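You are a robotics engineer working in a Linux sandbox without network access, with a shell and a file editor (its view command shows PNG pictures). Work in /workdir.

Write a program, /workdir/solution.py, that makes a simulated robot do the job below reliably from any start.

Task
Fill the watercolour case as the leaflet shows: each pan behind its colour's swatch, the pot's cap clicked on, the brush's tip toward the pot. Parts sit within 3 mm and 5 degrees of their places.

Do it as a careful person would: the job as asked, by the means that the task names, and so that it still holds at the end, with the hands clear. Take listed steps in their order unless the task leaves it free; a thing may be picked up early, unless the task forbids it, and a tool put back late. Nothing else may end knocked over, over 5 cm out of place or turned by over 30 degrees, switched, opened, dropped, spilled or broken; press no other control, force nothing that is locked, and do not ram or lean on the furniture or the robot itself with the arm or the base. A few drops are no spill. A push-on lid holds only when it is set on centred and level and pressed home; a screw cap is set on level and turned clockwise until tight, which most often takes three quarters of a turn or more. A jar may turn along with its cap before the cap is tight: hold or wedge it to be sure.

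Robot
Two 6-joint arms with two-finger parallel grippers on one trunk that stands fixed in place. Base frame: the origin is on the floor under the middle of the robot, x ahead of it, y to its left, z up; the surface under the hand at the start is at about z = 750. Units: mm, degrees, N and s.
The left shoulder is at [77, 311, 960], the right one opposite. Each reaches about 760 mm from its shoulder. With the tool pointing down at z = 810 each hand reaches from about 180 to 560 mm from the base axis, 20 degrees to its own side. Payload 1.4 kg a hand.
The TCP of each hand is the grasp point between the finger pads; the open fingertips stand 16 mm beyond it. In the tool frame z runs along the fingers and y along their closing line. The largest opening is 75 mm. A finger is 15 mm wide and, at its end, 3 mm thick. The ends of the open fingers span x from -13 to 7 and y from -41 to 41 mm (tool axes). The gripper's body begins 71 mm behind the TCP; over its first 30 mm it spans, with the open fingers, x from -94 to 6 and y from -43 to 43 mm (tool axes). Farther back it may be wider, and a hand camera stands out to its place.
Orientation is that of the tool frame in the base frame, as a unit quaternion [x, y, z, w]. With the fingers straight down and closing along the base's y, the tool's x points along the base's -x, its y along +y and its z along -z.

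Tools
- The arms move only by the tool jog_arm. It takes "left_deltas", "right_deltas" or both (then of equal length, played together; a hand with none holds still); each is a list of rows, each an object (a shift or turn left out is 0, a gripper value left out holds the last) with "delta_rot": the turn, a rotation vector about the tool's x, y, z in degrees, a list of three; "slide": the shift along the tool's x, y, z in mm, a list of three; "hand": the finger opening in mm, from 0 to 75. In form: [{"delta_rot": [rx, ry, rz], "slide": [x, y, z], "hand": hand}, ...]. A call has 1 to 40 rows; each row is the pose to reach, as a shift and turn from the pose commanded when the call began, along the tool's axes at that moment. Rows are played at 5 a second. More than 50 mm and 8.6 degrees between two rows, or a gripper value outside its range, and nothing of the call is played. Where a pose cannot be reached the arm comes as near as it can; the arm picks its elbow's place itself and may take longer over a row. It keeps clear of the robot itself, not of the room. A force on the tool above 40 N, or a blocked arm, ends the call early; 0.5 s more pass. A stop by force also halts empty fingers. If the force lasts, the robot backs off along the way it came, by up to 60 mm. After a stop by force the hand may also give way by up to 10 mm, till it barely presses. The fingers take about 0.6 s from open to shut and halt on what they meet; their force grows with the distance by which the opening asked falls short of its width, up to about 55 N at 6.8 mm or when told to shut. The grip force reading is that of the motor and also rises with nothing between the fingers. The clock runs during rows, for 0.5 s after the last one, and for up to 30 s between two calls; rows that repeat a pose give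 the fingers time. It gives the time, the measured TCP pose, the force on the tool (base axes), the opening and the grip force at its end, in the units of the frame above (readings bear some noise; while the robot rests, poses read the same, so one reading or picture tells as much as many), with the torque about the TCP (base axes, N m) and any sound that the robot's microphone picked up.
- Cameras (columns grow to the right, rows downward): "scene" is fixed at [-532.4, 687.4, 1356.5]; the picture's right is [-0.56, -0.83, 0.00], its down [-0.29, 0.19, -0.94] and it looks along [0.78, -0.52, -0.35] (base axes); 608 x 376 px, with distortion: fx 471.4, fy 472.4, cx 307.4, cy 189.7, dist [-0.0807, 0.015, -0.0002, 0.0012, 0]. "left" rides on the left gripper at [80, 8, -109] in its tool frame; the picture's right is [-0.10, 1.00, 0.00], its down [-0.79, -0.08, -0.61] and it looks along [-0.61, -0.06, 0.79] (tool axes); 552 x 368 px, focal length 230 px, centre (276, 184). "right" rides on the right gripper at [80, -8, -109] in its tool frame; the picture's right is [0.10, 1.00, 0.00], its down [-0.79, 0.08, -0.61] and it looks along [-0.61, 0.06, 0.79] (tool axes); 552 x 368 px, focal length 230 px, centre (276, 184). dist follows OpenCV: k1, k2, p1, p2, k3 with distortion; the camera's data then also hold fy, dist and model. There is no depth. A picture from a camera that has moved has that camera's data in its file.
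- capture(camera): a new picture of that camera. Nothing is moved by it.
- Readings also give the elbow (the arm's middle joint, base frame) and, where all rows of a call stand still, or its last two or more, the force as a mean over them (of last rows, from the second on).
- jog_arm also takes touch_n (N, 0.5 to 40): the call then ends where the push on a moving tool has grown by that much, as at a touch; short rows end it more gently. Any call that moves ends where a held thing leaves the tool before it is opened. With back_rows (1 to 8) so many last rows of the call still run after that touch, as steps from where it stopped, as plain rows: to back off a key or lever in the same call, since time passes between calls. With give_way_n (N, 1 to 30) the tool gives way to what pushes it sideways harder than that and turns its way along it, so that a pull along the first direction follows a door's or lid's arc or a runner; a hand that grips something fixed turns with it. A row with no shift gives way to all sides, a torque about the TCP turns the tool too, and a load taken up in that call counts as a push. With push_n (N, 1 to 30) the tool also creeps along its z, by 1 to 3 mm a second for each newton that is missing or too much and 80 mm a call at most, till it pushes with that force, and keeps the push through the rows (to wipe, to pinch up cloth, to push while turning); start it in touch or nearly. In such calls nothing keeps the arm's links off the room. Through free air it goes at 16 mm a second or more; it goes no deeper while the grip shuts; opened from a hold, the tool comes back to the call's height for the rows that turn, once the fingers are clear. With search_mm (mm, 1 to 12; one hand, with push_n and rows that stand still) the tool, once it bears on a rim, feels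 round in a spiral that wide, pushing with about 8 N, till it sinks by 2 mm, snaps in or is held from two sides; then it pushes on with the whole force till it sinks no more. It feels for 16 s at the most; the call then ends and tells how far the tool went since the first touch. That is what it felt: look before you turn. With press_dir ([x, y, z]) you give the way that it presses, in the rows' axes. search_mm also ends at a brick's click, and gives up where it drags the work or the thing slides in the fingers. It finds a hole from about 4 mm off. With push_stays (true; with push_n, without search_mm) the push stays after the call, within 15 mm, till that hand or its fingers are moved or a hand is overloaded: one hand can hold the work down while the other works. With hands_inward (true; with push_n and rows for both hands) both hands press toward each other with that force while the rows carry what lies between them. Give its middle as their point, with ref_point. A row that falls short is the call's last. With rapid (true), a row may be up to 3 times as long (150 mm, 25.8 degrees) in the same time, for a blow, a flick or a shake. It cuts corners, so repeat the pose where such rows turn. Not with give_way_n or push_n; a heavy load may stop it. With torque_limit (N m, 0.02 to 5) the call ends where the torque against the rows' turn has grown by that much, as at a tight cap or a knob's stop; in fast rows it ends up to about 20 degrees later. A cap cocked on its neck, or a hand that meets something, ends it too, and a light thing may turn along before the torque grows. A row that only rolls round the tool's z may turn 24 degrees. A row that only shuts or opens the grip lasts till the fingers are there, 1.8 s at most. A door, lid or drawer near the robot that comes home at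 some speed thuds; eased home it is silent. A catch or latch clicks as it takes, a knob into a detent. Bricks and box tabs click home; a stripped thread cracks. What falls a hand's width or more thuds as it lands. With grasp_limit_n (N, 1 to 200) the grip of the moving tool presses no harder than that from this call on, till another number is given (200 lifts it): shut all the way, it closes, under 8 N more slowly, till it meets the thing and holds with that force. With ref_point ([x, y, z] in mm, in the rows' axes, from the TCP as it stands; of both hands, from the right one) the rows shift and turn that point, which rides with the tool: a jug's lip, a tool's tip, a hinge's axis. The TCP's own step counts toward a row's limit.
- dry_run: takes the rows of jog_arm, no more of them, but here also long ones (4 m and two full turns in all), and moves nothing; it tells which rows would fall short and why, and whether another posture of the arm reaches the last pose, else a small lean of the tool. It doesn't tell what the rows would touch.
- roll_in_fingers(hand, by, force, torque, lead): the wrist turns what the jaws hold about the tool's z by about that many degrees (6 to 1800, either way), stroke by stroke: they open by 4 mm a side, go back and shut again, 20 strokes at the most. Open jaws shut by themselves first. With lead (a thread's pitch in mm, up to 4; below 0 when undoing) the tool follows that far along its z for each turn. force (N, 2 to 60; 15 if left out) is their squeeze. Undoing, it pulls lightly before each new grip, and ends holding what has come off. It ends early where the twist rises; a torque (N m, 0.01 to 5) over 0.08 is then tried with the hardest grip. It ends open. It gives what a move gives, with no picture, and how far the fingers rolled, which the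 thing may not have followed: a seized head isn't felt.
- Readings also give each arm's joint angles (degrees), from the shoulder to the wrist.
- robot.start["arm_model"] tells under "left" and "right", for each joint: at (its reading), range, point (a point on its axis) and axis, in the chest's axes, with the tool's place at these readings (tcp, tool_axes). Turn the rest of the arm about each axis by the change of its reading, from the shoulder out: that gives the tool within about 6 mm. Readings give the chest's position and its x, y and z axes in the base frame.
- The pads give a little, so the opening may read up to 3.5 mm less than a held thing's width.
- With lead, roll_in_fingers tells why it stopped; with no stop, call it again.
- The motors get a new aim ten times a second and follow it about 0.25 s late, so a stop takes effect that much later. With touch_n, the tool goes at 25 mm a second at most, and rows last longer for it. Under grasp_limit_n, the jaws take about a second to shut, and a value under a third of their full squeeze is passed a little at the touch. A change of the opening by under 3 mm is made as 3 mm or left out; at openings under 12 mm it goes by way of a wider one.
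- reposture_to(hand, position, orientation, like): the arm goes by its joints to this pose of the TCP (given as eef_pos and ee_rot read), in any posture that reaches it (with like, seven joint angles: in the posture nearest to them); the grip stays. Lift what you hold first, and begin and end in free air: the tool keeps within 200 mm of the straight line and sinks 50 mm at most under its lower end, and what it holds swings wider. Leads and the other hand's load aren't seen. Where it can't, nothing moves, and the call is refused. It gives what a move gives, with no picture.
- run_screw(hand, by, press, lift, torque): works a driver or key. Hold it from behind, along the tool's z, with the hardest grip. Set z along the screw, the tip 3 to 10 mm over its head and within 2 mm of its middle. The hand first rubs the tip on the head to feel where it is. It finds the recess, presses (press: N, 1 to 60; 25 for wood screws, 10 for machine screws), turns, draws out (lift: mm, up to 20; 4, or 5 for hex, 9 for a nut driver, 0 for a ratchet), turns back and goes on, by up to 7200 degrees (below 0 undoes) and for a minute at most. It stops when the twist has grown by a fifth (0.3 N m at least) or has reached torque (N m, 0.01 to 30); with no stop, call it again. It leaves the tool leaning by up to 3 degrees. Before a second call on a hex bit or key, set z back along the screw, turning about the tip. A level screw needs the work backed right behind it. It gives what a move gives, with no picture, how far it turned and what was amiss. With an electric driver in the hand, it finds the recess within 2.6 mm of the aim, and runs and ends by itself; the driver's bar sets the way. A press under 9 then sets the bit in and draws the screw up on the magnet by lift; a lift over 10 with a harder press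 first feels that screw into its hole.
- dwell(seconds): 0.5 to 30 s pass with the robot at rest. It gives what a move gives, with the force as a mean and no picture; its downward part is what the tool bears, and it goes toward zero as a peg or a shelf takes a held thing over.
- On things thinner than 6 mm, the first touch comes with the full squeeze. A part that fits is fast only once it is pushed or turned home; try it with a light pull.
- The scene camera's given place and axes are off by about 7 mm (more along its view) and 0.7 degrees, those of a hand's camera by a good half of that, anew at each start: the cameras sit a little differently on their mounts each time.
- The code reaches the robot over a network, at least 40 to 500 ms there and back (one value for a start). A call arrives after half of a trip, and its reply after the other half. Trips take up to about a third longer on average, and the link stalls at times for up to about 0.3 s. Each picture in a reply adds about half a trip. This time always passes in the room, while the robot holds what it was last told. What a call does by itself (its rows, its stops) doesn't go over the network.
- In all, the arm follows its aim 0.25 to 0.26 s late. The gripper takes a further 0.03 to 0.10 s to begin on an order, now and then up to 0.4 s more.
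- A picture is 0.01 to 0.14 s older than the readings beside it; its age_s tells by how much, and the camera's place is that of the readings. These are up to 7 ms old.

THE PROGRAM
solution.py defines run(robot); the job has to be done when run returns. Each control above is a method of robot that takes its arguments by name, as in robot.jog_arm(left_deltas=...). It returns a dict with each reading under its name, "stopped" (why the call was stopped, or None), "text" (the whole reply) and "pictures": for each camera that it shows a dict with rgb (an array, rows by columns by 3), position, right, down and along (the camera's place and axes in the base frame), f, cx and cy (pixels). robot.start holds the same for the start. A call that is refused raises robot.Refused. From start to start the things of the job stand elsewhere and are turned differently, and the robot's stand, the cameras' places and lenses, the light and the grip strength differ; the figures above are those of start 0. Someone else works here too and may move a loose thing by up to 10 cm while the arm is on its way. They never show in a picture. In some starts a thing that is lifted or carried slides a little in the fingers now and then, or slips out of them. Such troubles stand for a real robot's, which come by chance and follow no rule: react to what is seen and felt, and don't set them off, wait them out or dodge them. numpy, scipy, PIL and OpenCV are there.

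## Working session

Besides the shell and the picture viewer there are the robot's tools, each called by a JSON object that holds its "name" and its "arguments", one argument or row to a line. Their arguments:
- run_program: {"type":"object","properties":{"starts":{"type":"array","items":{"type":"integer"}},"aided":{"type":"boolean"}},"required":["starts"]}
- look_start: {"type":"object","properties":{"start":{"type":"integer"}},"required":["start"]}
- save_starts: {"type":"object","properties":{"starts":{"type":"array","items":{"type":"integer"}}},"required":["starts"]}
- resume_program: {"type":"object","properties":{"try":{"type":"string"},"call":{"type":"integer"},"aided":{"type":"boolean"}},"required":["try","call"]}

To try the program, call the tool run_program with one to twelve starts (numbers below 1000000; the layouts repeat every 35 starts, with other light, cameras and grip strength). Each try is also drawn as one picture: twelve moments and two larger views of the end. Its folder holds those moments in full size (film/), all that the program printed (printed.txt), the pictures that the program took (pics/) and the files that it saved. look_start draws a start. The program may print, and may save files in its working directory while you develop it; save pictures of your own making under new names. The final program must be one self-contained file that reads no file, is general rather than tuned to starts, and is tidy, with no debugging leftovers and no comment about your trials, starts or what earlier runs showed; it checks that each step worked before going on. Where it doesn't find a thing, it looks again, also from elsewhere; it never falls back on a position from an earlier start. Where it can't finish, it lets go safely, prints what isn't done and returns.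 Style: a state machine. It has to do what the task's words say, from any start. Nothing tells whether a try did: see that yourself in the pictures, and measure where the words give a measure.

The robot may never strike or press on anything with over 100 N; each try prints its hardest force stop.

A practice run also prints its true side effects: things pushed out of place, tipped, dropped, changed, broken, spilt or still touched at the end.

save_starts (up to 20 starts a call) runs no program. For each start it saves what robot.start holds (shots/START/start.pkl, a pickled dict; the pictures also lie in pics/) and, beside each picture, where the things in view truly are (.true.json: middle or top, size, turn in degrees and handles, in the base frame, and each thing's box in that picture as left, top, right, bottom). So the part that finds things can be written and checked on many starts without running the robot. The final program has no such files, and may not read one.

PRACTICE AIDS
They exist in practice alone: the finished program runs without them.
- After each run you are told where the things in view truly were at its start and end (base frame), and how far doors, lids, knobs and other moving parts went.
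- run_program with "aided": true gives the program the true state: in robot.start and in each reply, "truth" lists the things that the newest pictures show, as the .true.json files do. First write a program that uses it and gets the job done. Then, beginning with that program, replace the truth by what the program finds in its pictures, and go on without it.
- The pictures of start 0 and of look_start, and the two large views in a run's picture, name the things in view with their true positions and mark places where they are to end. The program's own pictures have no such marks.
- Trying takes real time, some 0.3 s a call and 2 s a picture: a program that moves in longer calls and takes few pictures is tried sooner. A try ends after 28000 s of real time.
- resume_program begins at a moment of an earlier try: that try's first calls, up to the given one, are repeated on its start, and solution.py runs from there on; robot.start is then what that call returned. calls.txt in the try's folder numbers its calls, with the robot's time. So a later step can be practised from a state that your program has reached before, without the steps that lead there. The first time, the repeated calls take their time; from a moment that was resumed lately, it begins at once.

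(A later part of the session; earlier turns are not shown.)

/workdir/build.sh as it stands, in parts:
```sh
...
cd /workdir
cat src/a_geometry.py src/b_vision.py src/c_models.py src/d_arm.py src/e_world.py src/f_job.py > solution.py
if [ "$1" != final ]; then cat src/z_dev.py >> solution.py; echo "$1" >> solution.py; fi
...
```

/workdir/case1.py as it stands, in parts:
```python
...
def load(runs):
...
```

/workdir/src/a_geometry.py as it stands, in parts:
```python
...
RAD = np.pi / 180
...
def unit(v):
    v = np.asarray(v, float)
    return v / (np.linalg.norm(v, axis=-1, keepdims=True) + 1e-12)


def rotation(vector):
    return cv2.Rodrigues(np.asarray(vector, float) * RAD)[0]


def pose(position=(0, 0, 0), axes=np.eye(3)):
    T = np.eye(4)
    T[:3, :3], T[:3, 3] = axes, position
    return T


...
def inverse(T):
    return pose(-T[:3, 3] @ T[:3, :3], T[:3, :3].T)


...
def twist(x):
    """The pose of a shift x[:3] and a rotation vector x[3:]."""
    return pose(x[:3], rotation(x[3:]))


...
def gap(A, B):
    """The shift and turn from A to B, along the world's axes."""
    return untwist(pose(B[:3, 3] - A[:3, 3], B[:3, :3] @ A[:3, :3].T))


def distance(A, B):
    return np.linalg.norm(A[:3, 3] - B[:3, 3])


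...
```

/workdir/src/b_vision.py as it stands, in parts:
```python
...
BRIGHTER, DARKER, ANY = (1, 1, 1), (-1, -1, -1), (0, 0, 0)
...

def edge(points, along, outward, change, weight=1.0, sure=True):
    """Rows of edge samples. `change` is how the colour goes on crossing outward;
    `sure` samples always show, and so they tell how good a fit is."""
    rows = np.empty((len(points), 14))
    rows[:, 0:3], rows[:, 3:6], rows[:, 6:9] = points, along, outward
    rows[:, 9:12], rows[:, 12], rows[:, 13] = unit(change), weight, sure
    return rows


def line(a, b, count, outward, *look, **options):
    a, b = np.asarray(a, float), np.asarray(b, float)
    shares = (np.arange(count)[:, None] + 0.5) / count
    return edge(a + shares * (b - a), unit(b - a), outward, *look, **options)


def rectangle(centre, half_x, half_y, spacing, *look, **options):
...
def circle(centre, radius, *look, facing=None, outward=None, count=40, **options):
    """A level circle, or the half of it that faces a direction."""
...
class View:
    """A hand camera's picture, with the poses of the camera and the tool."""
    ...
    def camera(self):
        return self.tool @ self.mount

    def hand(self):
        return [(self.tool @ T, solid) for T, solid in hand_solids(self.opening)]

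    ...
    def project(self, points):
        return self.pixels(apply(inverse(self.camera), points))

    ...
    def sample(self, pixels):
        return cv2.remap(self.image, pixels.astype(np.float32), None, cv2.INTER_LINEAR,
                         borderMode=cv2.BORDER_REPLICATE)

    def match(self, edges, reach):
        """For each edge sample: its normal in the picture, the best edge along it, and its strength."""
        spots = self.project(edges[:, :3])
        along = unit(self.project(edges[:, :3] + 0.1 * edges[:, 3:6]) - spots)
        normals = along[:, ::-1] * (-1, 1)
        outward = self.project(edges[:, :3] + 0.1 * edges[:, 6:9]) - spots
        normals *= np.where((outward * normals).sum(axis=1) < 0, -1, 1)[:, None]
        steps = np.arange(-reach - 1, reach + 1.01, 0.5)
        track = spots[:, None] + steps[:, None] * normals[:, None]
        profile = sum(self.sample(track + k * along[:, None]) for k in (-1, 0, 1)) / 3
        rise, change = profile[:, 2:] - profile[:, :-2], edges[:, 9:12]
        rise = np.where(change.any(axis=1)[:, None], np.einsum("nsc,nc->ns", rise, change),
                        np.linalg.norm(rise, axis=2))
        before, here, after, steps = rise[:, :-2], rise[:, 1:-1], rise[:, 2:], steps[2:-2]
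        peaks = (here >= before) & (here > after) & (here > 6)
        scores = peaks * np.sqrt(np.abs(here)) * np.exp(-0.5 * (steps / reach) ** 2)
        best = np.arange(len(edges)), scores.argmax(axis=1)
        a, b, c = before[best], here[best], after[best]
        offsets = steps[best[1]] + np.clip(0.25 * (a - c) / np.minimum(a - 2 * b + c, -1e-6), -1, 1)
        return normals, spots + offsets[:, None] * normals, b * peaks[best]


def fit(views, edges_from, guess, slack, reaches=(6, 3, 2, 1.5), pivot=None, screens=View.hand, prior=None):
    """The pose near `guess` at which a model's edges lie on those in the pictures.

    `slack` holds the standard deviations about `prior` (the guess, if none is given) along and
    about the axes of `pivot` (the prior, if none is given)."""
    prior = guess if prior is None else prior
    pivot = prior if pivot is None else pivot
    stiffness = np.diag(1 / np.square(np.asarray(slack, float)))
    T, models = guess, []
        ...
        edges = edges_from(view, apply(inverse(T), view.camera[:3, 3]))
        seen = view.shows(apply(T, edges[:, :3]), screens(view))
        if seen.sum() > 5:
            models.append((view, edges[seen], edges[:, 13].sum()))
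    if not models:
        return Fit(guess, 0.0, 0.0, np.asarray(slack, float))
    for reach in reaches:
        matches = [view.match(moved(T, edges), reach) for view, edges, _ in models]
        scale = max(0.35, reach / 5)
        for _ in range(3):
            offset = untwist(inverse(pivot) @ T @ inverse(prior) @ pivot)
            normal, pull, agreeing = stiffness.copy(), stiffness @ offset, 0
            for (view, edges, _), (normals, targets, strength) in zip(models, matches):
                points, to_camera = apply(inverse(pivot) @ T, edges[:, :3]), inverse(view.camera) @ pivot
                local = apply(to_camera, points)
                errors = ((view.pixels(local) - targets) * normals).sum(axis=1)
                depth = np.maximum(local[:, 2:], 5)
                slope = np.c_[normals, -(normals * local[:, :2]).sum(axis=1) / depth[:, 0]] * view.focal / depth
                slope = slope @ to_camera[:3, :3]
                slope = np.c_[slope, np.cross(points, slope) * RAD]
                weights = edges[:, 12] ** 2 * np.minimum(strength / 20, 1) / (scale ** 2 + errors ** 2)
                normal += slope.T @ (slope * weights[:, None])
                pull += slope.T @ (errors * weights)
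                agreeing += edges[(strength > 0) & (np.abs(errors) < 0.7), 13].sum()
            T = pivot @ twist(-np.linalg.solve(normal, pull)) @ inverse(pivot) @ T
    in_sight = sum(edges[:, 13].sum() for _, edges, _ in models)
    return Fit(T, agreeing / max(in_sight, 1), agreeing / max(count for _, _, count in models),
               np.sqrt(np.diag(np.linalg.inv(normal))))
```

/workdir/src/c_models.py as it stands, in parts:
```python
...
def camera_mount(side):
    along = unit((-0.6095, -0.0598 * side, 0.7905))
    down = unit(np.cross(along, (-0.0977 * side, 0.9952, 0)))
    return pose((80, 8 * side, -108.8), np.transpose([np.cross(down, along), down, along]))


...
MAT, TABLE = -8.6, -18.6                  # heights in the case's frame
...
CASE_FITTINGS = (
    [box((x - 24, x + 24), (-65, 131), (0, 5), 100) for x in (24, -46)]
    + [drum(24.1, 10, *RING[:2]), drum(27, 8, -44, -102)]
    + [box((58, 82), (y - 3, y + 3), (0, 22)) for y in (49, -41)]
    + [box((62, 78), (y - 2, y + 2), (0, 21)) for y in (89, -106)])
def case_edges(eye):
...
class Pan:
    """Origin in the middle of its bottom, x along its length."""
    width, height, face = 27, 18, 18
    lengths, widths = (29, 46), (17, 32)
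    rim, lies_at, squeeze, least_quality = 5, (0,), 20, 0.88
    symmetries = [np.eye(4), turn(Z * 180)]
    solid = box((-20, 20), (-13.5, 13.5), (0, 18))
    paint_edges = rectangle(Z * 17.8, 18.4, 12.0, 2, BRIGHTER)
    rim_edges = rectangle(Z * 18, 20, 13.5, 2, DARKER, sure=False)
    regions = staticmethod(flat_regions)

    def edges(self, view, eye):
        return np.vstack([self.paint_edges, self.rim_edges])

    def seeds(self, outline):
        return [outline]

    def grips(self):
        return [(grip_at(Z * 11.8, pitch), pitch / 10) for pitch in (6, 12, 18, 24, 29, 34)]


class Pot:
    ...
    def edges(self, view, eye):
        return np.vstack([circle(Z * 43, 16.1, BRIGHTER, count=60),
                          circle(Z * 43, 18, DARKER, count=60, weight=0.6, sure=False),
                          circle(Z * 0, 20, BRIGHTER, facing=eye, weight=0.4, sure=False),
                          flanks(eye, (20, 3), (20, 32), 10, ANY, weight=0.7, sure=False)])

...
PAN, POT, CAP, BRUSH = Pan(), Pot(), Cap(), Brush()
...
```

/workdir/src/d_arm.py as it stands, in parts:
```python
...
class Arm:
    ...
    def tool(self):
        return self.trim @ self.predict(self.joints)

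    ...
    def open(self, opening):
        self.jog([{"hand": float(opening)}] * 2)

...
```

View /workdir/tmp/a.png

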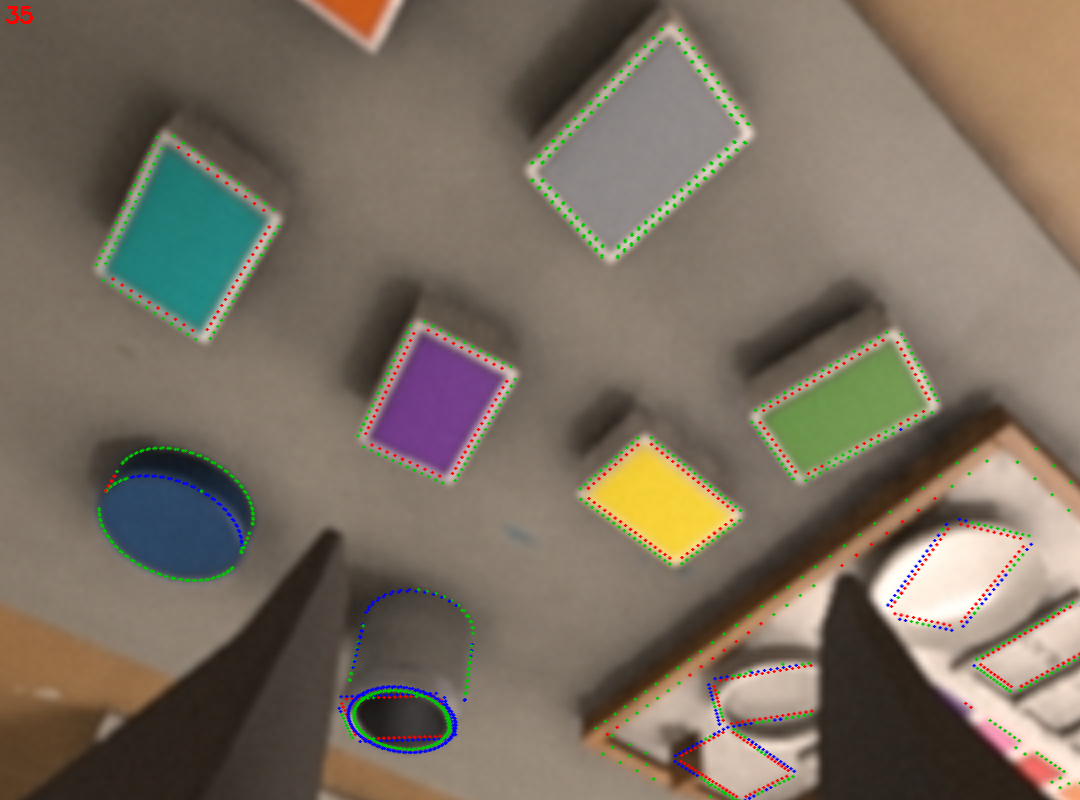

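```bash
cd /workdir/src && python - <<'E'
s=open('b_vision.py').read()
a=s.index('def edge(points'); b=s.index('def line(')
s=s[:a]+'''def edge(points, along, outward, change, weight=1.0, sure=True, rim=0.0):
    """Rows of edge samples. `change` is how the colour goes on crossing outward, `rim` the width of
    a thin bright band that begins there. `sure` samples always show, so they tell how good a fit is."""
    rows = np.empty((len(points), 15))
    rows[:, 0:3], rows[:, 3:6], rows[:, 6:9] = points, along, outward
    rows[:, 9:12], rows[:, 12:15] = unit(change), (weight, sure, rim)
    return rows


'''+s[b:]
a=s.index('    def match('); b=s.index('def fit(')
s=s[:a]+'''    def match(self, edges, reach):
        """For each edge sample: its normal in the picture, the best edge along it, and its strength."""
        spots = self.project(edges[:, :3])
        along = unit(self.project(edges[:, :3] + 0.1 * edges[:, 3:6]) - spots)
        normals = along[:, ::-1] * (-1, 1)
        scale = 10 * ((self.project(edges[:, :3] + 0.1 * edges[:, 6:9]) - spots) * normals).sum(axis=1)
        normals *= np.where(scale < 0, -1, 1)[:, None]
        steps = np.arange(-reach - 1, reach + 6, 0.5)
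        track = spots[:, None] + steps[:, None] * normals[:, None]
        profile = sum(self.sample(track + k * along[:, None]) for k in (-1, 0, 1)) / 3
        rise, change = profile[:, 2:] - profile[:, :-2], edges[:, 9:12]
        rise = np.where(change.any(axis=1)[:, None], np.einsum("nsc,nc->ns", rise, change),
                        np.linalg.norm(rise, axis=2))
        before, here, after, steps = rise[:, :-2], rise[:, 1:-1], rise[:, 2:], steps[2:-2]
        peaks = (here >= before) & (here > after) & (here > 6) & (steps <= reach)
        scores = peaks * np.sqrt(np.abs(here)) * np.exp(-0.5 * (steps / reach) ** 2)
        best = np.arange(len(edges)), scores.argmax(axis=1)
        a, b, c = before[best], here[best], after[best]
        offsets = steps[best[1]] + np.clip(0.25 * (a - c) / np.minimum(a - 2 * b + c, -1e-6), -1, 1)
        strength = b * peaks[best]

        # Blur pushes a thin rim's two edges apart, the weaker one the farther.
        widths, beyond = edges[:, 14:15] * np.abs(scale)[:, None], steps - offsets[:, None]
        fall = np.maximum(-here, 0) * ((widths > 0) & (beyond > 0) & (beyond < widths + 3.5))
        excess = (fall ** 3 * (beyond - widths)).sum(axis=1) / ((fall ** 3).sum(axis=1) + 1e-6)
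        offsets += excess * fall.max(axis=1) / (fall.max(axis=1) + strength + 1e-6)
        return normals, spots + offsets[:, None] * normals, strength


'''+s[b:]
s=s.replace("reaches=(6, 3, 2, 1.5)","reaches=(5, 4, 3, 2, 2)").replace("scale = max(0.35, reach / 5)","scale = max(0.4, reach / 4)")
s=s.replace("np.minimum(strength / 20, 1) / (scale ** 2 + errors ** 2)","np.minimum(strength / 20, 1) / (scale ** 2 + errors ** 2) / 4")
open('b_vision.py','w').write(s)
s=open('c_models.py').read()
s=s.replace('''    paint_edges = rectangle(Z * 17.8, 18.4, 12.0, 2, BRIGHTER)
    rim_edges = rectangle(Z * 18, 20, 13.5, 2, DARKER, sure=False)
''','''    paint_edges = rectangle(Z * 18, 18.5, 12.0, 1.5, BRIGHTER, rim=1.5)
''').replace("return np.vstack([self.paint_edges, self.rim_edges])","return self.paint_edges")
s=s.replace('''circle(Z * 43, 16.1, BRIGHTER, count=60),
                          circle(Z * 43, 18, DARKER, count=60, weight=0.6, sure=False),''','''circle(Z * 43, 16.2, BRIGHTER, count=72, rim=1.8),''')
open('c_models.py','w').write(s)
E
cat > /workdir/tmp/t3.py <<'E'
import sys,time,pickle,json
exec(''.join(open('/workdir/src/'+f).read() for f in('a_geometry.py','b_vision.py','c_models.py')))
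np.set_printoptions(precision=2,suppress=True,linewidth=200)
g,V=pickle.load(open('/workdir/tmp/views.pkl','rb')); rng=np.random.default_rng(0)
views=[]
for i,v in enumerate(V):
    if v['tag'] in('step','fing'): continue
    m=camera_mount(1 if v['h']=='left' else -1)
    view=View(dict(rgb=v['rgb'],f=229.9,cx=276,cy=184),pose(v['p'],v['R'])@inverse(m),m,v['last'][v['h']+'_grip_width']); view.v=v; views.append(view)
scr=lambda v:v.hand()+[(np.eye(4),s) for s in CASE_FITTINGS]
ce=lambda v,e:case_edges(e)
if __name__=='__main__':
  for reaches in ((8,4,2,1.5),(6,4,3,2,2),(4,3,3,2,2),(8,6,4,3,2,2)):
    for sig in (1,2):
        bad=0;n=0; rng=np.random.default_rng(0)
        for view in views[::2]:
            G=view.tool@twist(rng.normal(size=6)*sig*np.array([1,1,1,.25,.25,.25]))@inverse(view.tool)
            f=fit([view],ce,G,[2,2,2,.5,.5,.5],reaches,view.tool,scr); e=gap(view.tool,inverse(f.pose)@view.tool); n+=1; bad+=np.abs(e[:3]).max()>1.2
        print(reaches,sig,bad,n)
  Z_={}
  for view in views:
    for i,c,yaw in view.v['pans']:
        T=pose((*c,MAT),rotation(Z*yaw/RAD)); d=distance(T,view.camera)
        if d<300:
            f=fit([view],PAN.edges,T,(10,10,10,.5,.5,10))
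            if f.support>0.9: Z_.setdefault((view.v['run'][-7:],view.v['h'],int(d//50)*50),[]).append(((f.pose[:3,3]-T[:3,3])@unit(T[:3,3]-view.camera[:3,3]))/d*100)
  for k in sorted(Z_): print(k,len(Z_[k]),'range error %% %.2f +- %.2f'%(np.median(Z_[k]),np.std(Z_[k])))
E
cd /workdir; OMP_NUM_THREADS=1 timeout 500 python tmp/t3.py
```

```text
(8, 4, 2, 1.5) 1 3 58
(8, 4, 2, 1.5) 2 9 58
(6, 4, 3, 2, 2) 1 3 58
(6, 4, 3, 2, 2) 2 9 58
(4, 3, 3, 2, 2) 1 2 58
(4, 3, 3, 2, 2) 2 13 58
(8, 6, 4, 3, 2, 2) 1 3 58
(8, 6, 4, 3, 2, 2) 2 8 58
('_start0', 'left', 150) 1 range error % -1.33 +- 0.00
('_start0', 'left', 200) 6 range error % -1.55 +- 0.41
('_start0', 'left', 250) 17 range error % -1.68 +- 0.72
('_start0', 'right', 200) 2 range error % -1.50 +- 0.37
('_start0', 'right', 250) 7 range error % -1.90 +- 0.60
('_start4', 'left', 250) 1 range error % -1.32 +- 0.00
('_start4', 'right', 200) 3 range error % -2.18 +- 0.46
('_start4', 'right', 250) 1 range error % -1.32 +- 0.00
('start22', 'left', 200) 13 range error % -1.65 +- 0.83
('start22', 'left', 250) 10 range error % -1.33 +- 0.84
('start22', 'right', 200) 1 range error % -1.06 +- 0.00
('start22', 'right', 250) 5 range error % -1.19 +- 0.86
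```

```bash
cd /workdir && cat build.sh && wc -l src/* && cat src/a_geometry.py src/b_vision.py
```

```text
#!/bin/sh
# build.sh final | build.sh 'OPT.update(...)'
cd /workdir
cat src/a_geometry.py src/b_vision.py src/c_models.py src/d_arm.py src/e_world.py src/f_job.py > solution.py
if [ "$1" != final ]; then cat src/z_dev.py >> solution.py; echo "$1" >> solution.py; fi
python -m py_compile solution.py
  122 src/a_geometry.py
  167 src/b_vision.py
  282 src/c_models.py
  166 src/d_arm.py
  177 src/e_world.py
  260 src/f_job.py
   66 src/z_dev.py
 1240 total
"""Fills the watercolour case: twelve pans, the water pot, its cap and the brush.

The hand cameras do all the measuring. Each arm is calibrated against the case
as it works, and every part is steered into its place by sight.

Units are mm and degrees; poses are 4 x 4 matrices. The case's frame lies in the
middle of its floor, x away from the robot, y to the left.
"""
import enum
import itertools
from collections import namedtuple

import cv2
import numpy as np
from scipy.optimize import least_squares, linear_sum_assignment
from scipy.spatial import ConvexHull
from scipy.spatial.transform import Rotation

RAD = np.pi / 180
X, Y, Z = np.eye(3)


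# ---------------------------------------------------------------- geometry

def unit(v):
    v = np.asarray(v, float)
    return v / (np.linalg.norm(v, axis=-1, keepdims=True) + 1e-12)


def rotation(vector):
    return cv2.Rodrigues(np.asarray(vector, float) * RAD)[0]


def pose(position=(0, 0, 0), axes=np.eye(3)):
    T = np.eye(4)
    T[:3, :3], T[:3, 3] = axes, position
    return T


def turn(vector):
    return pose(axes=rotation(vector))


def inverse(T):
    return pose(-T[:3, 3] @ T[:3, :3], T[:3, :3].T)


def apply(T, points):
    return np.asarray(points, float) @ T[:3, :3].T + T[:3, 3]


def twist(x):
    """The pose of a shift x[:3] and a rotation vector x[3:]."""
    return pose(x[:3], rotation(x[3:]))


def untwist(T):
    return np.r_[T[:3, 3], Rotation.from_matrix(T[:3, :3]).as_rotvec() / RAD]


def gap(A, B):
    """The shift and turn from A to B, along the world's axes."""
    return untwist(pose(B[:3, 3] - A[:3, 3], B[:3, :3] @ A[:3, :3].T))


def distance(A, B):
    return np.linalg.norm(A[:3, 3] - B[:3, 3])


def raised(T, height):
    return pose(Z * height) @ T


def heading(T):
    return np.arctan2(T[1, 0], T[0, 0]) / RAD


def tilt(T):
    return np.arccos(np.clip(T[2, 2], -1, 1)) / RAD


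def levelled(T, height=None):
    x, y, z = T[:3, 3]
    return pose((x, y, z if height is None else height), rotation(Z * heading(T)))


def leaning(pitch):
    """Tool axes with the camera toward -x and the fingers pitched toward +x."""
    return turn(Y * (180 - pitch))


class Solid:
    """A convex body, which hides things and is kept clear of."""

    def __init__(self, corners, spacing=6):
        self.corners = np.asarray(corners, float)
        hull = ConvexHull(self.corners)
        planes = np.unique(hull.equations.round(5), axis=0)
        self.normals, self.offsets = planes[:, :3], planes[:, 3]
        links = {pair for face in hull.simplices for pair in itertools.combinations(sorted(face), 2)}
        ends = [self.corners[list(pair)] for pair in links]
        self.skin = np.vstack([np.linspace(a, b, 2 + int(np.linalg.norm(b - a) / spacing)) for a, b in ends])

    def clearance(self, points):
        return (points @ self.normals.T + self.offsets).max(axis=1)

    def hides(self, eye, points, margin):
        rays = points - eye
        rate = rays @ self.normals.T + 1e-9
        crossing = (margin - self.normals @ eye - self.offsets) / rate
        enter = np.where(rate < 0, crossing, 0).max(axis=1)
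        leave = np.where(rate > 0, crossing, 1).min(axis=1)
        return (enter < leave) & (enter < 1 - (2 + 2 * margin) / np.linalg.norm(rays, axis=1))


def box(xs, ys, zs, spacing=6):
    return Solid(list(itertools.product(xs, ys, zs)), spacing)


def drum(radius, height, x=0, y=0):
    angles = np.arange(0, 360, 30) * RAD
    return Solid([(x + radius * np.cos(a), y + radius * np.sin(a), z) for a in angles for z in (0, height)], 15)


# ---------------------------------------------------------------- edges in pictures

BRIGHTER, DARKER, ANY = (1, 1, 1), (-1, -1, -1), (0, 0, 0)
Fit = namedtuple("Fit", "pose quality support spread")


def edge(points, along, outward, change, weight=1.0, sure=True, rim=0.0):
    """Rows of edge samples. `change` is how the colour goes on crossing outward, `rim` the width of
    a thin bright band that begins there. `sure` samples always show, so they tell how good a fit is."""
    rows = np.empty((len(points), 15))
    rows[:, 0:3], rows[:, 3:6], rows[:, 6:9] = points, along, outward
    rows[:, 9:12], rows[:, 12:15] = unit(change), (weight, sure, rim)
    return rows


def line(a, b, count, outward, *look, **options):
    a, b = np.asarray(a, float), np.asarray(b, float)
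    shares = (np.arange(count)[:, None] + 0.5) / count
    return edge(a + shares * (b - a), unit(b - a), outward, *look, **options)


def rectangle(centre, half_x, half_y, spacing, *look, **options):
    sides = []
    for out, along, depth, half in ((X, Y, half_x, half_y - 1.5), (Y, X, half_y, half_x - 1.5)):
        for sign in (1, -1):
            middle = np.asarray(centre) + sign * depth * out
            count = max(2, round(2 * half / spacing))
            sides.append(line(middle - half * along, middle + half * along, count, sign * out, *look, **options))
    return np.vstack(sides)


def circle(centre, radius, *look, facing=None, outward=None, count=40, **options):
    """A level circle, or the half of it that faces a direction."""
    angles = np.arange(count) * 2 * np.pi / count
    radial = np.c_[np.cos(angles), np.sin(angles), np.zeros(count)]
    if facing is not None:
        radial = radial[radial @ unit(facing * (X + Y)) > 0.15]
    return edge(np.asarray(centre) + radius * radial, np.cross(Z, radial),
                radial if outward is None else outward, *look, **options)


def flanks(eye, lower, upper, count, *look, **options):
    """The two outlines of a round body along z, between two (radius, z) rings."""
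    (r0, z0), (r1, z1) = lower, upper
    away = max(np.hypot(*eye[:2]), r0 + r1)
    swing = np.arccos(np.clip((r0 + (r1 - r0) * (eye[2] - z0) / (z1 - z0)) / away, -0.9, 0.9))
    angles = np.arctan2(eye[1], eye[0]) + np.array([swing, -swing])
    radial = np.c_[np.cos(angles), np.sin(angles), np.zeros(2)]
    return np.vstack([line(r0 * d + z0 * Z, r1 * d + z1 * Z, count, d, *look, **options) for d in radial])


def moved(T, edges):
    R = T[:3, :3].T
    return np.c_[apply(T, edges[:, :3]), edges[:, 3:6] @ R, edges[:, 6:9] @ R, edges[:, 9:]]


class View:
    """A hand camera's picture, with the poses of the camera and the tool."""

    def __init__(self, picture, tool, mount, opening):
        self.rgb = picture["rgb"]
        self.image = cv2.GaussianBlur(self.rgb.astype(np.float32), (0, 0), 0.6)
        self.focal = picture["f"]
        self.centre = np.array([picture["cx"], picture["cy"]]) - 0.5
        self.tool, self.mount, self.opening = tool, mount, opening

    @property
    def camera(self):
        return self.tool @ self.mount

    def hand(self):
        return [(self.tool @ T, solid) for T, solid in hand_solids(self.opening)]

    def pixels(self, local):
        return self.focal * local[..., :2] / np.maximum(local[..., 2:], 5) + self.centre

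    def project(self, points):
        return self.pixels(apply(inverse(self.camera), points))

    def rays(self, pixels):
        return unit(np.c_[(pixels - self.centre) / self.focal, np.ones(len(pixels))]) @ self.camera[:3, :3].T

    def on_plane(self, pixels, height):
        rays, eye = self.rays(pixels), self.camera[:3, 3]
        return eye + rays * (height - eye[2]) / np.minimum(rays[:, 2:], -0.05)

    def shows(self, points, screens, margin=0.8):
        """Which points lie in the picture and behind none of the screens."""
        seen = (np.abs(self.project(points) - self.centre) < self.centre - 4).all(axis=1)
        for T, solid in screens:
            back = inverse(T)
            seen[seen] = ~solid.hides(apply(back, self.camera[:3, 3]), apply(back, points[seen]), margin)
        return seen

    def sample(self, pixels):
        return cv2.remap(self.image, pixels.astype(np.float32), None, cv2.INTER_LINEAR,
                         borderMode=cv2.BORDER_REPLICATE)

    def match(self, edges, reach):
        """For each edge sample: its normal in the picture, the best edge along it, and its strength."""
        spots = self.project(edges[:, :3])
        along = unit(self.project(edges[:, :3] + 0.1 * edges[:, 3:6]) - spots)
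        normals = along[:, ::-1] * (-1, 1)
        scale = 10 * ((self.project(edges[:, :3] + 0.1 * edges[:, 6:9]) - spots) * normals).sum(axis=1)
        normals *= np.where(scale < 0, -1, 1)[:, None]
        steps = np.arange(-reach - 1, reach + 6, 0.5)
        track = spots[:, None] + steps[:, None] * normals[:, None]
        profile = sum(self.sample(track + k * along[:, None]) for k in (-1, 0, 1)) / 3
        rise, change = profile[:, 2:] - profile[:, :-2], edges[:, 9:12]
        rise = np.where(change.any(axis=1)[:, None], np.einsum("nsc,nc->ns", rise, change),
                        np.linalg.norm(rise, axis=2))
        before, here, after, steps = rise[:, :-2], rise[:, 1:-1], rise[:, 2:], steps[2:-2]
        peaks = (here >= before) & (here > after) & (here > 6) & (steps <= reach)
        scores = peaks * np.sqrt(np.abs(here)) * np.exp(-0.5 * (steps / reach) ** 2)
        best = np.arange(len(edges)), scores.argmax(axis=1)
        a, b, c = before[best], here[best], after[best]
        offsets = steps[best[1]] + np.clip(0.25 * (a - c) / np.minimum(a - 2 * b + c, -1e-6), -1, 1)
        strength = b * peaks[best]

        # Blur pushes a thin rim's two edges apart, the weaker one the farther.
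        widths, beyond = edges[:, 14:15] * np.abs(scale)[:, None], steps - offsets[:, None]
        fall = np.maximum(-here, 0) * ((widths > 0) & (beyond > 0) & (beyond < widths + 3.5))
        excess = (fall ** 3 * (beyond - widths)).sum(axis=1) / ((fall ** 3).sum(axis=1) + 1e-6)
        offsets += excess * fall.max(axis=1) / (fall.max(axis=1) + strength + 1e-6)
        return normals, spots + offsets[:, None] * normals, strength


def fit(views, edges_from, guess, slack, reaches=(5, 4, 3, 2, 2), pivot=None, screens=View.hand, prior=None):
    """The pose near `guess` at which a model's edges lie on those in the pictures.

    `slack` holds the standard deviations about `prior` (the guess, if none is given) along and
    about the axes of `pivot` (the prior, if none is given)."""
    prior = guess if prior is None else prior
    pivot = prior if pivot is None else pivot
    stiffness = np.diag(1 / np.square(np.asarray(slack, float)))
    T, models = guess, []
    for view in views:
        edges = edges_from(view, apply(inverse(T), view.camera[:3, 3]))
        seen = view.shows(apply(T, edges[:, :3]), screens(view))
        if seen.sum() > 5:
            models.append((view, edges[seen], edges[:, 13].sum()))
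    if not models:
        return Fit(guess, 0.0, 0.0, np.asarray(slack, float))
    for reach in reaches:
        matches = [view.match(moved(T, edges), reach) for view, edges, _ in models]
        scale = max(0.4, reach / 4)
        for _ in range(3):
            offset = untwist(inverse(pivot) @ T @ inverse(prior) @ pivot)
            normal, pull, agreeing = stiffness.copy(), stiffness @ offset, 0
            for (view, edges, _), (normals, targets, strength) in zip(models, matches):
                points, to_camera = apply(inverse(pivot) @ T, edges[:, :3]), inverse(view.camera) @ pivot
                local = apply(to_camera, points)
                errors = ((view.pixels(local) - targets) * normals).sum(axis=1)
                depth = np.maximum(local[:, 2:], 5)
                slope = np.c_[normals, -(normals * local[:, :2]).sum(axis=1) / depth[:, 0]] * view.focal / depth
                slope = slope @ to_camera[:3, :3]
                slope = np.c_[slope, np.cross(points, slope) * RAD]
                weights = edges[:, 12] ** 2 * np.minimum(strength / 20, 1) / (scale ** 2 + errors ** 2) / 4
                normal += slope.T @ (slope * weights[:, None])
                pull += slope.T @ (errors * weights)
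                agreeing += edges[(strength > 0) & (np.abs(errors) < 0.7), 13].sum()
            T = pivot @ twist(-np.linalg.solve(normal, pull)) @ inverse(pivot) @ T
    in_sight = sum(edges[:, 13].sum() for _, edges, _ in models)
    return Fit(T, agreeing / max(in_sight, 1), agreeing / max(count for _, _, count in models),
               np.sqrt(np.diag(np.linalg.inv(normal))))
```

```bash
cd /workdir && cat src/c_models.py
```

```text
# ---------------------------------------------------------------- the hand

FINGERTIP = np.array([1.3, 0, 15.5])      # middle of the fingers' ends, in the tool's frame
FINGER_BACK = ((2.75, 15.5), (5.16, 1.5), (7.86, -12.5), (12.2, -22.5), (20.5, -42.5))   # (thickness, z)
FINGER_FLARE = ((-3.4, 15.7), (-23.4, -3.1), (-43.4, -27.0), (-58.4, -43.6))             # (x, z)
FINGER_FRONT = 6.1


def finger_face(z):
    return 0.05 * (15.5 - z) - 0.29


def finger_solids(side):
    sections = [[(FINGER_FRONT, finger_face(z), z), (FINGER_FRONT, back, z),
                 (flare, finger_face(z), z), (flare, finger_face(z) + 3, z)]
                for z, back, flare in ((15.5, 2.75, -3.4), (-12.5, 7.9, -31.3), (-44, 21, -58.4), (-56, 21, -58.4))]
    return [Solid(np.array(a + b) * (1, side, 1), spacing)
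            for a, b, spacing in zip(sections, sections[1:], (4, 8, 12))]


FINGERS = {side: finger_solids(side) for side in (1, -1)}
PALM = box((-94, 6), (-44, 44), (-101, -56), 12)
CAMERA_BODY = box((55, 105), (-30, 30), (-135, -95), 12)


def hand_solids(opening):
    fingers = [(pose(Y * side * opening / 2), solid) for side in (1, -1) for solid in FINGERS[side]]
    return fingers + [(np.eye(4), PALM)]


def hand_points(opening):
    return np.vstack([apply(T, solid.skin) for T, solid in hand_solids(opening)] + [CAMERA_BODY.skin])


def finger_edges(view, eye):
    edges, opening = [], view.opening
    for side in (1, -1):
        back = [(FINGER_FRONT, side * (opening / 2 + t), z) for t, z in FINGER_BACK]
        flare = [(x, side * (opening / 2 + finger_face(z)), z) for x, z in FINGER_FLARE]
        edges += [line(a, b, 6, side * Y, BRIGHTER) for a, b in zip(back, back[1:])]
        edges += [line(a, b, 6, -side * Y, BRIGHTER) for a, b in zip(flare, flare[1:])]
        end = np.array(back[0]) - side * Y * 1.4
        edges.append(line(end - 0.4 * Y, end + 0.4 * Y, 3, Z, BRIGHTER))
    return np.vstack(edges)


def camera_mount(side):
    along = unit((-0.6095, -0.0598 * side, 0.7905))
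    down = unit(np.cross(along, (-0.0977 * side, 0.9952, 0)))
    return pose((80, 8 * side, -108.8), np.transpose([np.cross(down, along), down, along]))


# ---------------------------------------------------------------- the case

MAT, TABLE = -8.6, -18.6                  # heights in the case's frame
PAINTS = {                                # in the leaflet's order: back row, then front row, from the left
    "yellow": (238, 226, 70), "beige": (214, 188, 138), "orange": (240, 142, 62), "red": (220, 55, 52),
    "pink": (238, 130, 190), "purple": (122, 58, 165), "blue": (75, 100, 205), "teal": (70, 188, 188),
    "green": (98, 166, 72), "brown": (128, 84, 66), "grey": (135, 146, 160), "black": (55, 55, 58)}
SWATCHES = {name: np.array([-7.7 if i < 6 else -77.6, 113.08 - 32.06 * (i % 6), 0]) for i, name in enumerate(PAINTS)}
SWATCH_HUES = {"yellow": (56, 9, 0.35), "red": (0, 10, 0.5), "pink": (328, 16, 0.2), "purple": (278, 20, 0.3),
               "blue": (228, 16, 0.3), "teal": (178, 22, 0.25), "green": (103, 25, 0.25)}   # hue, spread, saturation
POCKET_FROM_SWATCH = X * 31.65
RING = np.array([25.7, -101.2, 0])
BRUSH_SEAT = np.array([70, -8.5, 17.4])
GROUND = [box((-127, 300), (-500, 500), (TABLE, MAT), 1000), box((-600, 600), (-900, 900), (TABLE - 50, TABLE), 1000)]
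WHITE, WOOD = np.array([225, 225, 220]), np.array([185, 135, 85])
CASE_X, CASE_Y, FRAME_WIDTH, FRAME_TOP = 91.95, 140.1, 5.7, 5.55
SWATCH_EDGES = np.vstack([rectangle(SWATCHES[name], 5.22, 12.9, 3.5, WHITE - paint) for name, paint in PAINTS.items()])
CASE_FLOOR = box((-CASE_X, CASE_X), (-CASE_Y, CASE_Y), (MAT, 0), 100)
CASE_FRAME = (
    [box((s * CASE_X, s * (CASE_X - FRAME_WIDTH)), (-CASE_Y, CASE_Y), (0, FRAME_TOP), 100) for s in (1, -1)]
    + [box((-CASE_X, CASE_X), (s * CASE_Y, s * (CASE_Y - FRAME_WIDTH)), (0, FRAME_TOP), 100) for s in (1, -1)])
CASE_FITTINGS = (
    [box((x - 24, x + 24), (-65, 131), (0, 5), 100) for x in (24, -46)]
    + [drum(24.1, 10, *RING[:2]), drum(27, 8, -44, -102)]
    + [box((58, 82), (y - 3, y + 3), (0, 22)) for y in (49, -41)]
    + [box((62, 78), (y - 2, y + 2), (0, 21)) for y in (89, -106)])


def case_edges(eye):
    edges = [SWATCH_EDGES, circle(RING + 10 * Z, 24.1, DARKER, weight=0.6, sure=False)]
    for out, depth, half in ((X, CASE_X, CASE_Y), (-X, CASE_X, CASE_Y), (Y, CASE_Y, CASE_X), (-Y, CASE_Y, CASE_X)):
        inner, along = depth - FRAME_WIDTH, np.cross(Z, out) * (half - 8)
        shade = (-1, -0.8, -0.5)
        strips = [(depth, FRAME_TOP, -Z, shade) if eye @ out > depth else (depth, FRAME_TOP, out, (-1, 0, 1))]
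        if eye @ out < inner:
            strips += [(inner, 0, -out, BRIGHTER), (inner, FRAME_TOP, -Z, shade)]
        else:
            strips += [(inner, FRAME_TOP, -out, WHITE - WOOD)]
        for reach, height, outward, change in strips:
            middle = reach * out + height * Z
            edges.append(line(middle - along, middle + along, 30, outward, change, 0.4))
    return np.vstack(edges)


def swatch_spots(view):
    """Names and pixels of the patches that have a swatch's hue."""
    hue, saturation, value = cv2.split(cv2.cvtColor(view.image / 255, cv2.COLOR_RGB2HSV))
    spots = []
    for name, (middle, spread, least) in SWATCH_HUES.items():
        mask = (np.abs((hue - middle + 180) % 360 - 180) < spread) & (saturation > least) & (value > 0.2)
        _, _, stats, centres = cv2.connectedComponentsWithStats(mask.astype(np.uint8))
        steep = view.rays(centres[1:])[:, 2] < -0.35 if len(centres) > 1 else []
        patches = sorted((k + 1 for k in np.flatnonzero(steep)), key=lambda k: -stats[k, 4])
        spots += [(name, centres[k]) for k in patches[:5] if stats[k, 4] >= 10]
    return spots


def guess_case(view):
    """A rough pose of the case from the pattern of its swatches, or None."""
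    spots = swatch_spots(view)
    if len(spots) < 4:
        return None
    names, pixels = np.array([s[0] for s in spots]), np.array([s[1] for s in spots])
    model = np.array([SWATCHES[name] for name in names])
    rays = view.rays(pixels)
    seen, printed = (rays[:, :2] / -rays[:, 2:]) @ (1, 1j), model[:, :2] @ (1, 1j)
    best, most = None, 2.8
    for a, b in itertools.combinations(range(len(spots)), 2):
        scale = (printed[a] - printed[b]) / (seen[a] - seen[b] + 1e-9)
        if 40 < abs(scale) < 450:
            misses = np.abs(printed[a] + scale * (seen - seen[a]) - printed)
            score = sum(max(0, 1 - misses[names == name].min() / 25) for name in set(names))
            if score > most:
                best, most = (scale, printed[a] - scale * seen[a], misses), score
    if best is None:
        return None
    scale, foot, misses = best
    used = [k for k in range(len(spots)) if misses[k] < 25 and misses[k] == misses[names == names[k]].min()]
    eye = pose(view.camera[:3, 3])
    first = turn(-Z * np.angle(scale) / RAD) @ pose((-foot.real, -foot.imag, -abs(scale)))

    def errors(x):
        return np.r_[(view.project(apply(eye @ twist(x) @ first, model[used])) - pixels[used]).ravel(), x[3:5] / 3]

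    return eye @ twist(least_squares(errors, np.zeros(6), loss="cauchy", f_scale=2, max_nfev=40).x) @ first


# ---------------------------------------------------------------- the parts

def grip_at(point, pitch, yaw=0):
    """The tool's pose in a part's frame, with the fingers' ends at `point`."""
    return pose(point) @ turn(Z * yaw) @ leaning(pitch) @ pose(-FINGERTIP)


def flat_regions(view):
    smooth = cv2.GaussianBlur(view.image, (0, 0), 0.7)
    slope = np.sqrt((cv2.Sobel(smooth, -1, 1, 0) ** 2 + cv2.Sobel(smooth, -1, 0, 1) ** 2).sum(axis=2)) / 8
    return [slope < limit for limit in (3, 6, 12)]


class Pan:
    """Origin in the middle of its bottom, x along its length."""
    width, height, face = 27, 18, 18
    lengths, widths = (29, 46), (17, 32)
    rim, lies_at, squeeze, least_quality = 5, (0,), 20, 0.88
    symmetries = [np.eye(4), turn(Z * 180)]
    solid = box((-20, 20), (-13.5, 13.5), (0, 18))
    paint_edges = rectangle(Z * 18, 18.5, 12.0, 1.5, BRIGHTER, rim=1.5)
    regions = staticmethod(flat_regions)

    def edges(self, view, eye):
        return self.paint_edges

    def seeds(self, outline):
        return [outline]

    def grips(self):
        return [(grip_at(Z * 11.8, pitch), pitch / 10) for pitch in (6, 12, 18, 24, 29, 34)]


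class Pot:
    """Origin in the middle of its bottom."""
    width, height, face = 40, 43, 43
    lengths, widths = (25, 42), (22, 38)
    rim, lies_at, squeeze, least_quality = 10, (0,), 25, 0.88
    symmetries = [turn(Z * yaw) for yaw in range(0, 360, 15)]
    solid = drum(20, 43)

    def regions(self, view):
        grey = view.image.mean(axis=2)
        closed = cv2.morphologyEx(grey, cv2.MORPH_CLOSE, np.ones((51, 51), np.uint8))
        return [grey < share * closed for share in (0.45, 0.65)]

    def edges(self, view, eye):
        return np.vstack([circle(Z * 43, 16.2, BRIGHTER, count=72, rim=1.8),
                          circle(Z * 0, 20, BRIGHTER, facing=eye, weight=0.4, sure=False),
                          flanks(eye, (20, 3), (20, 32), 10, ANY, weight=0.7, sure=False)])

    def seeds(self, outline):
        return [outline]

    def grips(self):
        return [(grip_at(Z * 24, pitch), pitch / 10) for pitch in (6, 12, 18, 24, 29, 34)]


class Cap:
    """Origin in the middle of its open underside."""
    width, height, face = 43, 14, 9
    lengths, widths = (40, 85), (36, 52)
    rim, lies_at, squeeze, least_quality = 10, (0,), 25, 0.88
    symmetries = Pot.symmetries
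    solid = drum(21.5, 14)
    off_blue = (1, 0.6, 0)

    def regions(self, view):
        red, _, blue = cv2.split(view.image)
        return [blue > share * red + 8 for share in (1.15, 1.5)]

    def edges(self, view, eye):
        return np.vstack([circle(Z * 14, 21.5, self.off_blue, facing=-eye, count=60),
                          circle(Z * 14, 21.5, ANY, facing=eye, count=60, weight=0.5, sure=False),
                          circle(Z * 0, 21.5, self.off_blue, facing=eye, count=60),
                          flanks(eye, (21.5, 1), (21.5, 13), 5, self.off_blue)])

    def seeds(self, outline):
        return [outline]

    def grips(self):
        return [(grip_at(Z * (2.5 + 4.8 * np.sin(pitch * RAD)), pitch), pitch / 10)
                for pitch in (6, 12, 18, 24, 29, 34)]


class Brush:
    """Origin in the middle of its axis, x toward its tip."""
    width, height, face = 10, 5, 0
    lengths, widths = (110, 160), (7, 28)
    rim, lies_at, squeeze, least_quality = 6, (5.6, 18), 40, 0.7
    stands = [box((x - 3, x + 3), (-12, 12), (-18, 4.5)) for x in (-57.5, 32.5)]
    symmetries = [turn(X * roll) for roll in range(-56, 57, 8)]
    solid = box((-93.5, 93.5), (-5, 5), (-5, 5))
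    off_red = (-0.6, 1, -0.3)
    lying = turn(Y * 90)

    def regions(self, view):
        red, green, blue = cv2.split(view.image)
        return [(0.6 * red + 0.3 * blue - green > least) & (red > blue) for least in (0, 15)]

    def edges(self, view, eye):
        eye = apply(inverse(self.lying), eye)
        return moved(self.lying, np.vstack([
            flanks(eye, (3, -93), (5, -71.5), 6, self.off_red),
            flanks(eye, (5, -71.5), (5, 40), 22, self.off_red),
            flanks(eye, (6.3, 70), (5, 80), 3, BRIGHTER),
            flanks(eye, (5, 80), (0.5, 93), 4, BRIGHTER),
            circle(Z * -93.5, 3, self.off_red, facing=eye * np.sign(eye[2] + 93.5), outward=-Z, count=16),
            circle(Z * 41, 5, self.off_red, facing=eye, outward=Z, count=20),
            circle(Z * 63, 5, DARKER, facing=eye, outward=Z, count=20)]))

    def seeds(self, outline):
        return [outline @ turn(Z * yaw) @ pose(X * 26) for yaw in (0, 180)]

    def grips(self):
        return [(grip_at((x, 0, -4), pitch, yaw), pitch / 20 + abs(x) / 60 + yaw / 360)
                for x in (-70, -33, -10, 12) for pitch in (4, 14, 24, 30) for yaw in (0, 180)]


PAN, POT, CAP, BRUSH = Pan(), Pot(), Cap(), Brush()


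def outlines(view, shape, height):
    """Poses of the patches in a picture that are about as large as the shape's face at that height."""
    halo = np.array([(1, 0), (-1, 0), (0, 1), (0, -1)]) * (1.5 if shape is PAN else 0.3)
    found = []
    for mask in shape.regions(view):
        contours, family = cv2.findContours(mask.astype(np.uint8), cv2.RETR_CCOMP, cv2.CHAIN_APPROX_NONE)
        for k, contour in enumerate(contours):
            if family[0, k, 3] >= 0 or not 30 < len(contour) < 900:
                continue
            hull = cv2.convexHull(contour)
            pixels = (hull + halo).reshape(-1, 2)
            if cv2.contourArea(contour) < 0.6 * cv2.contourArea(hull) or view.rays(pixels)[:, 2].max() > -0.25:
                continue
            (x, y), (a, b), angle = cv2.minAreaRect(view.on_plane(pixels, height)[:, :2].astype(np.float32))
            T = pose((x, y, height - shape.face), rotation(Z * (angle if a > b else angle + 90)))
            if (shape.lengths[0] < max(a, b) < shape.lengths[1] and shape.widths[0] < min(a, b) < shape.widths[1]
                    and all(distance(T, other) > 2.5 for other in found)):
                found.append(T)
    return found
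```

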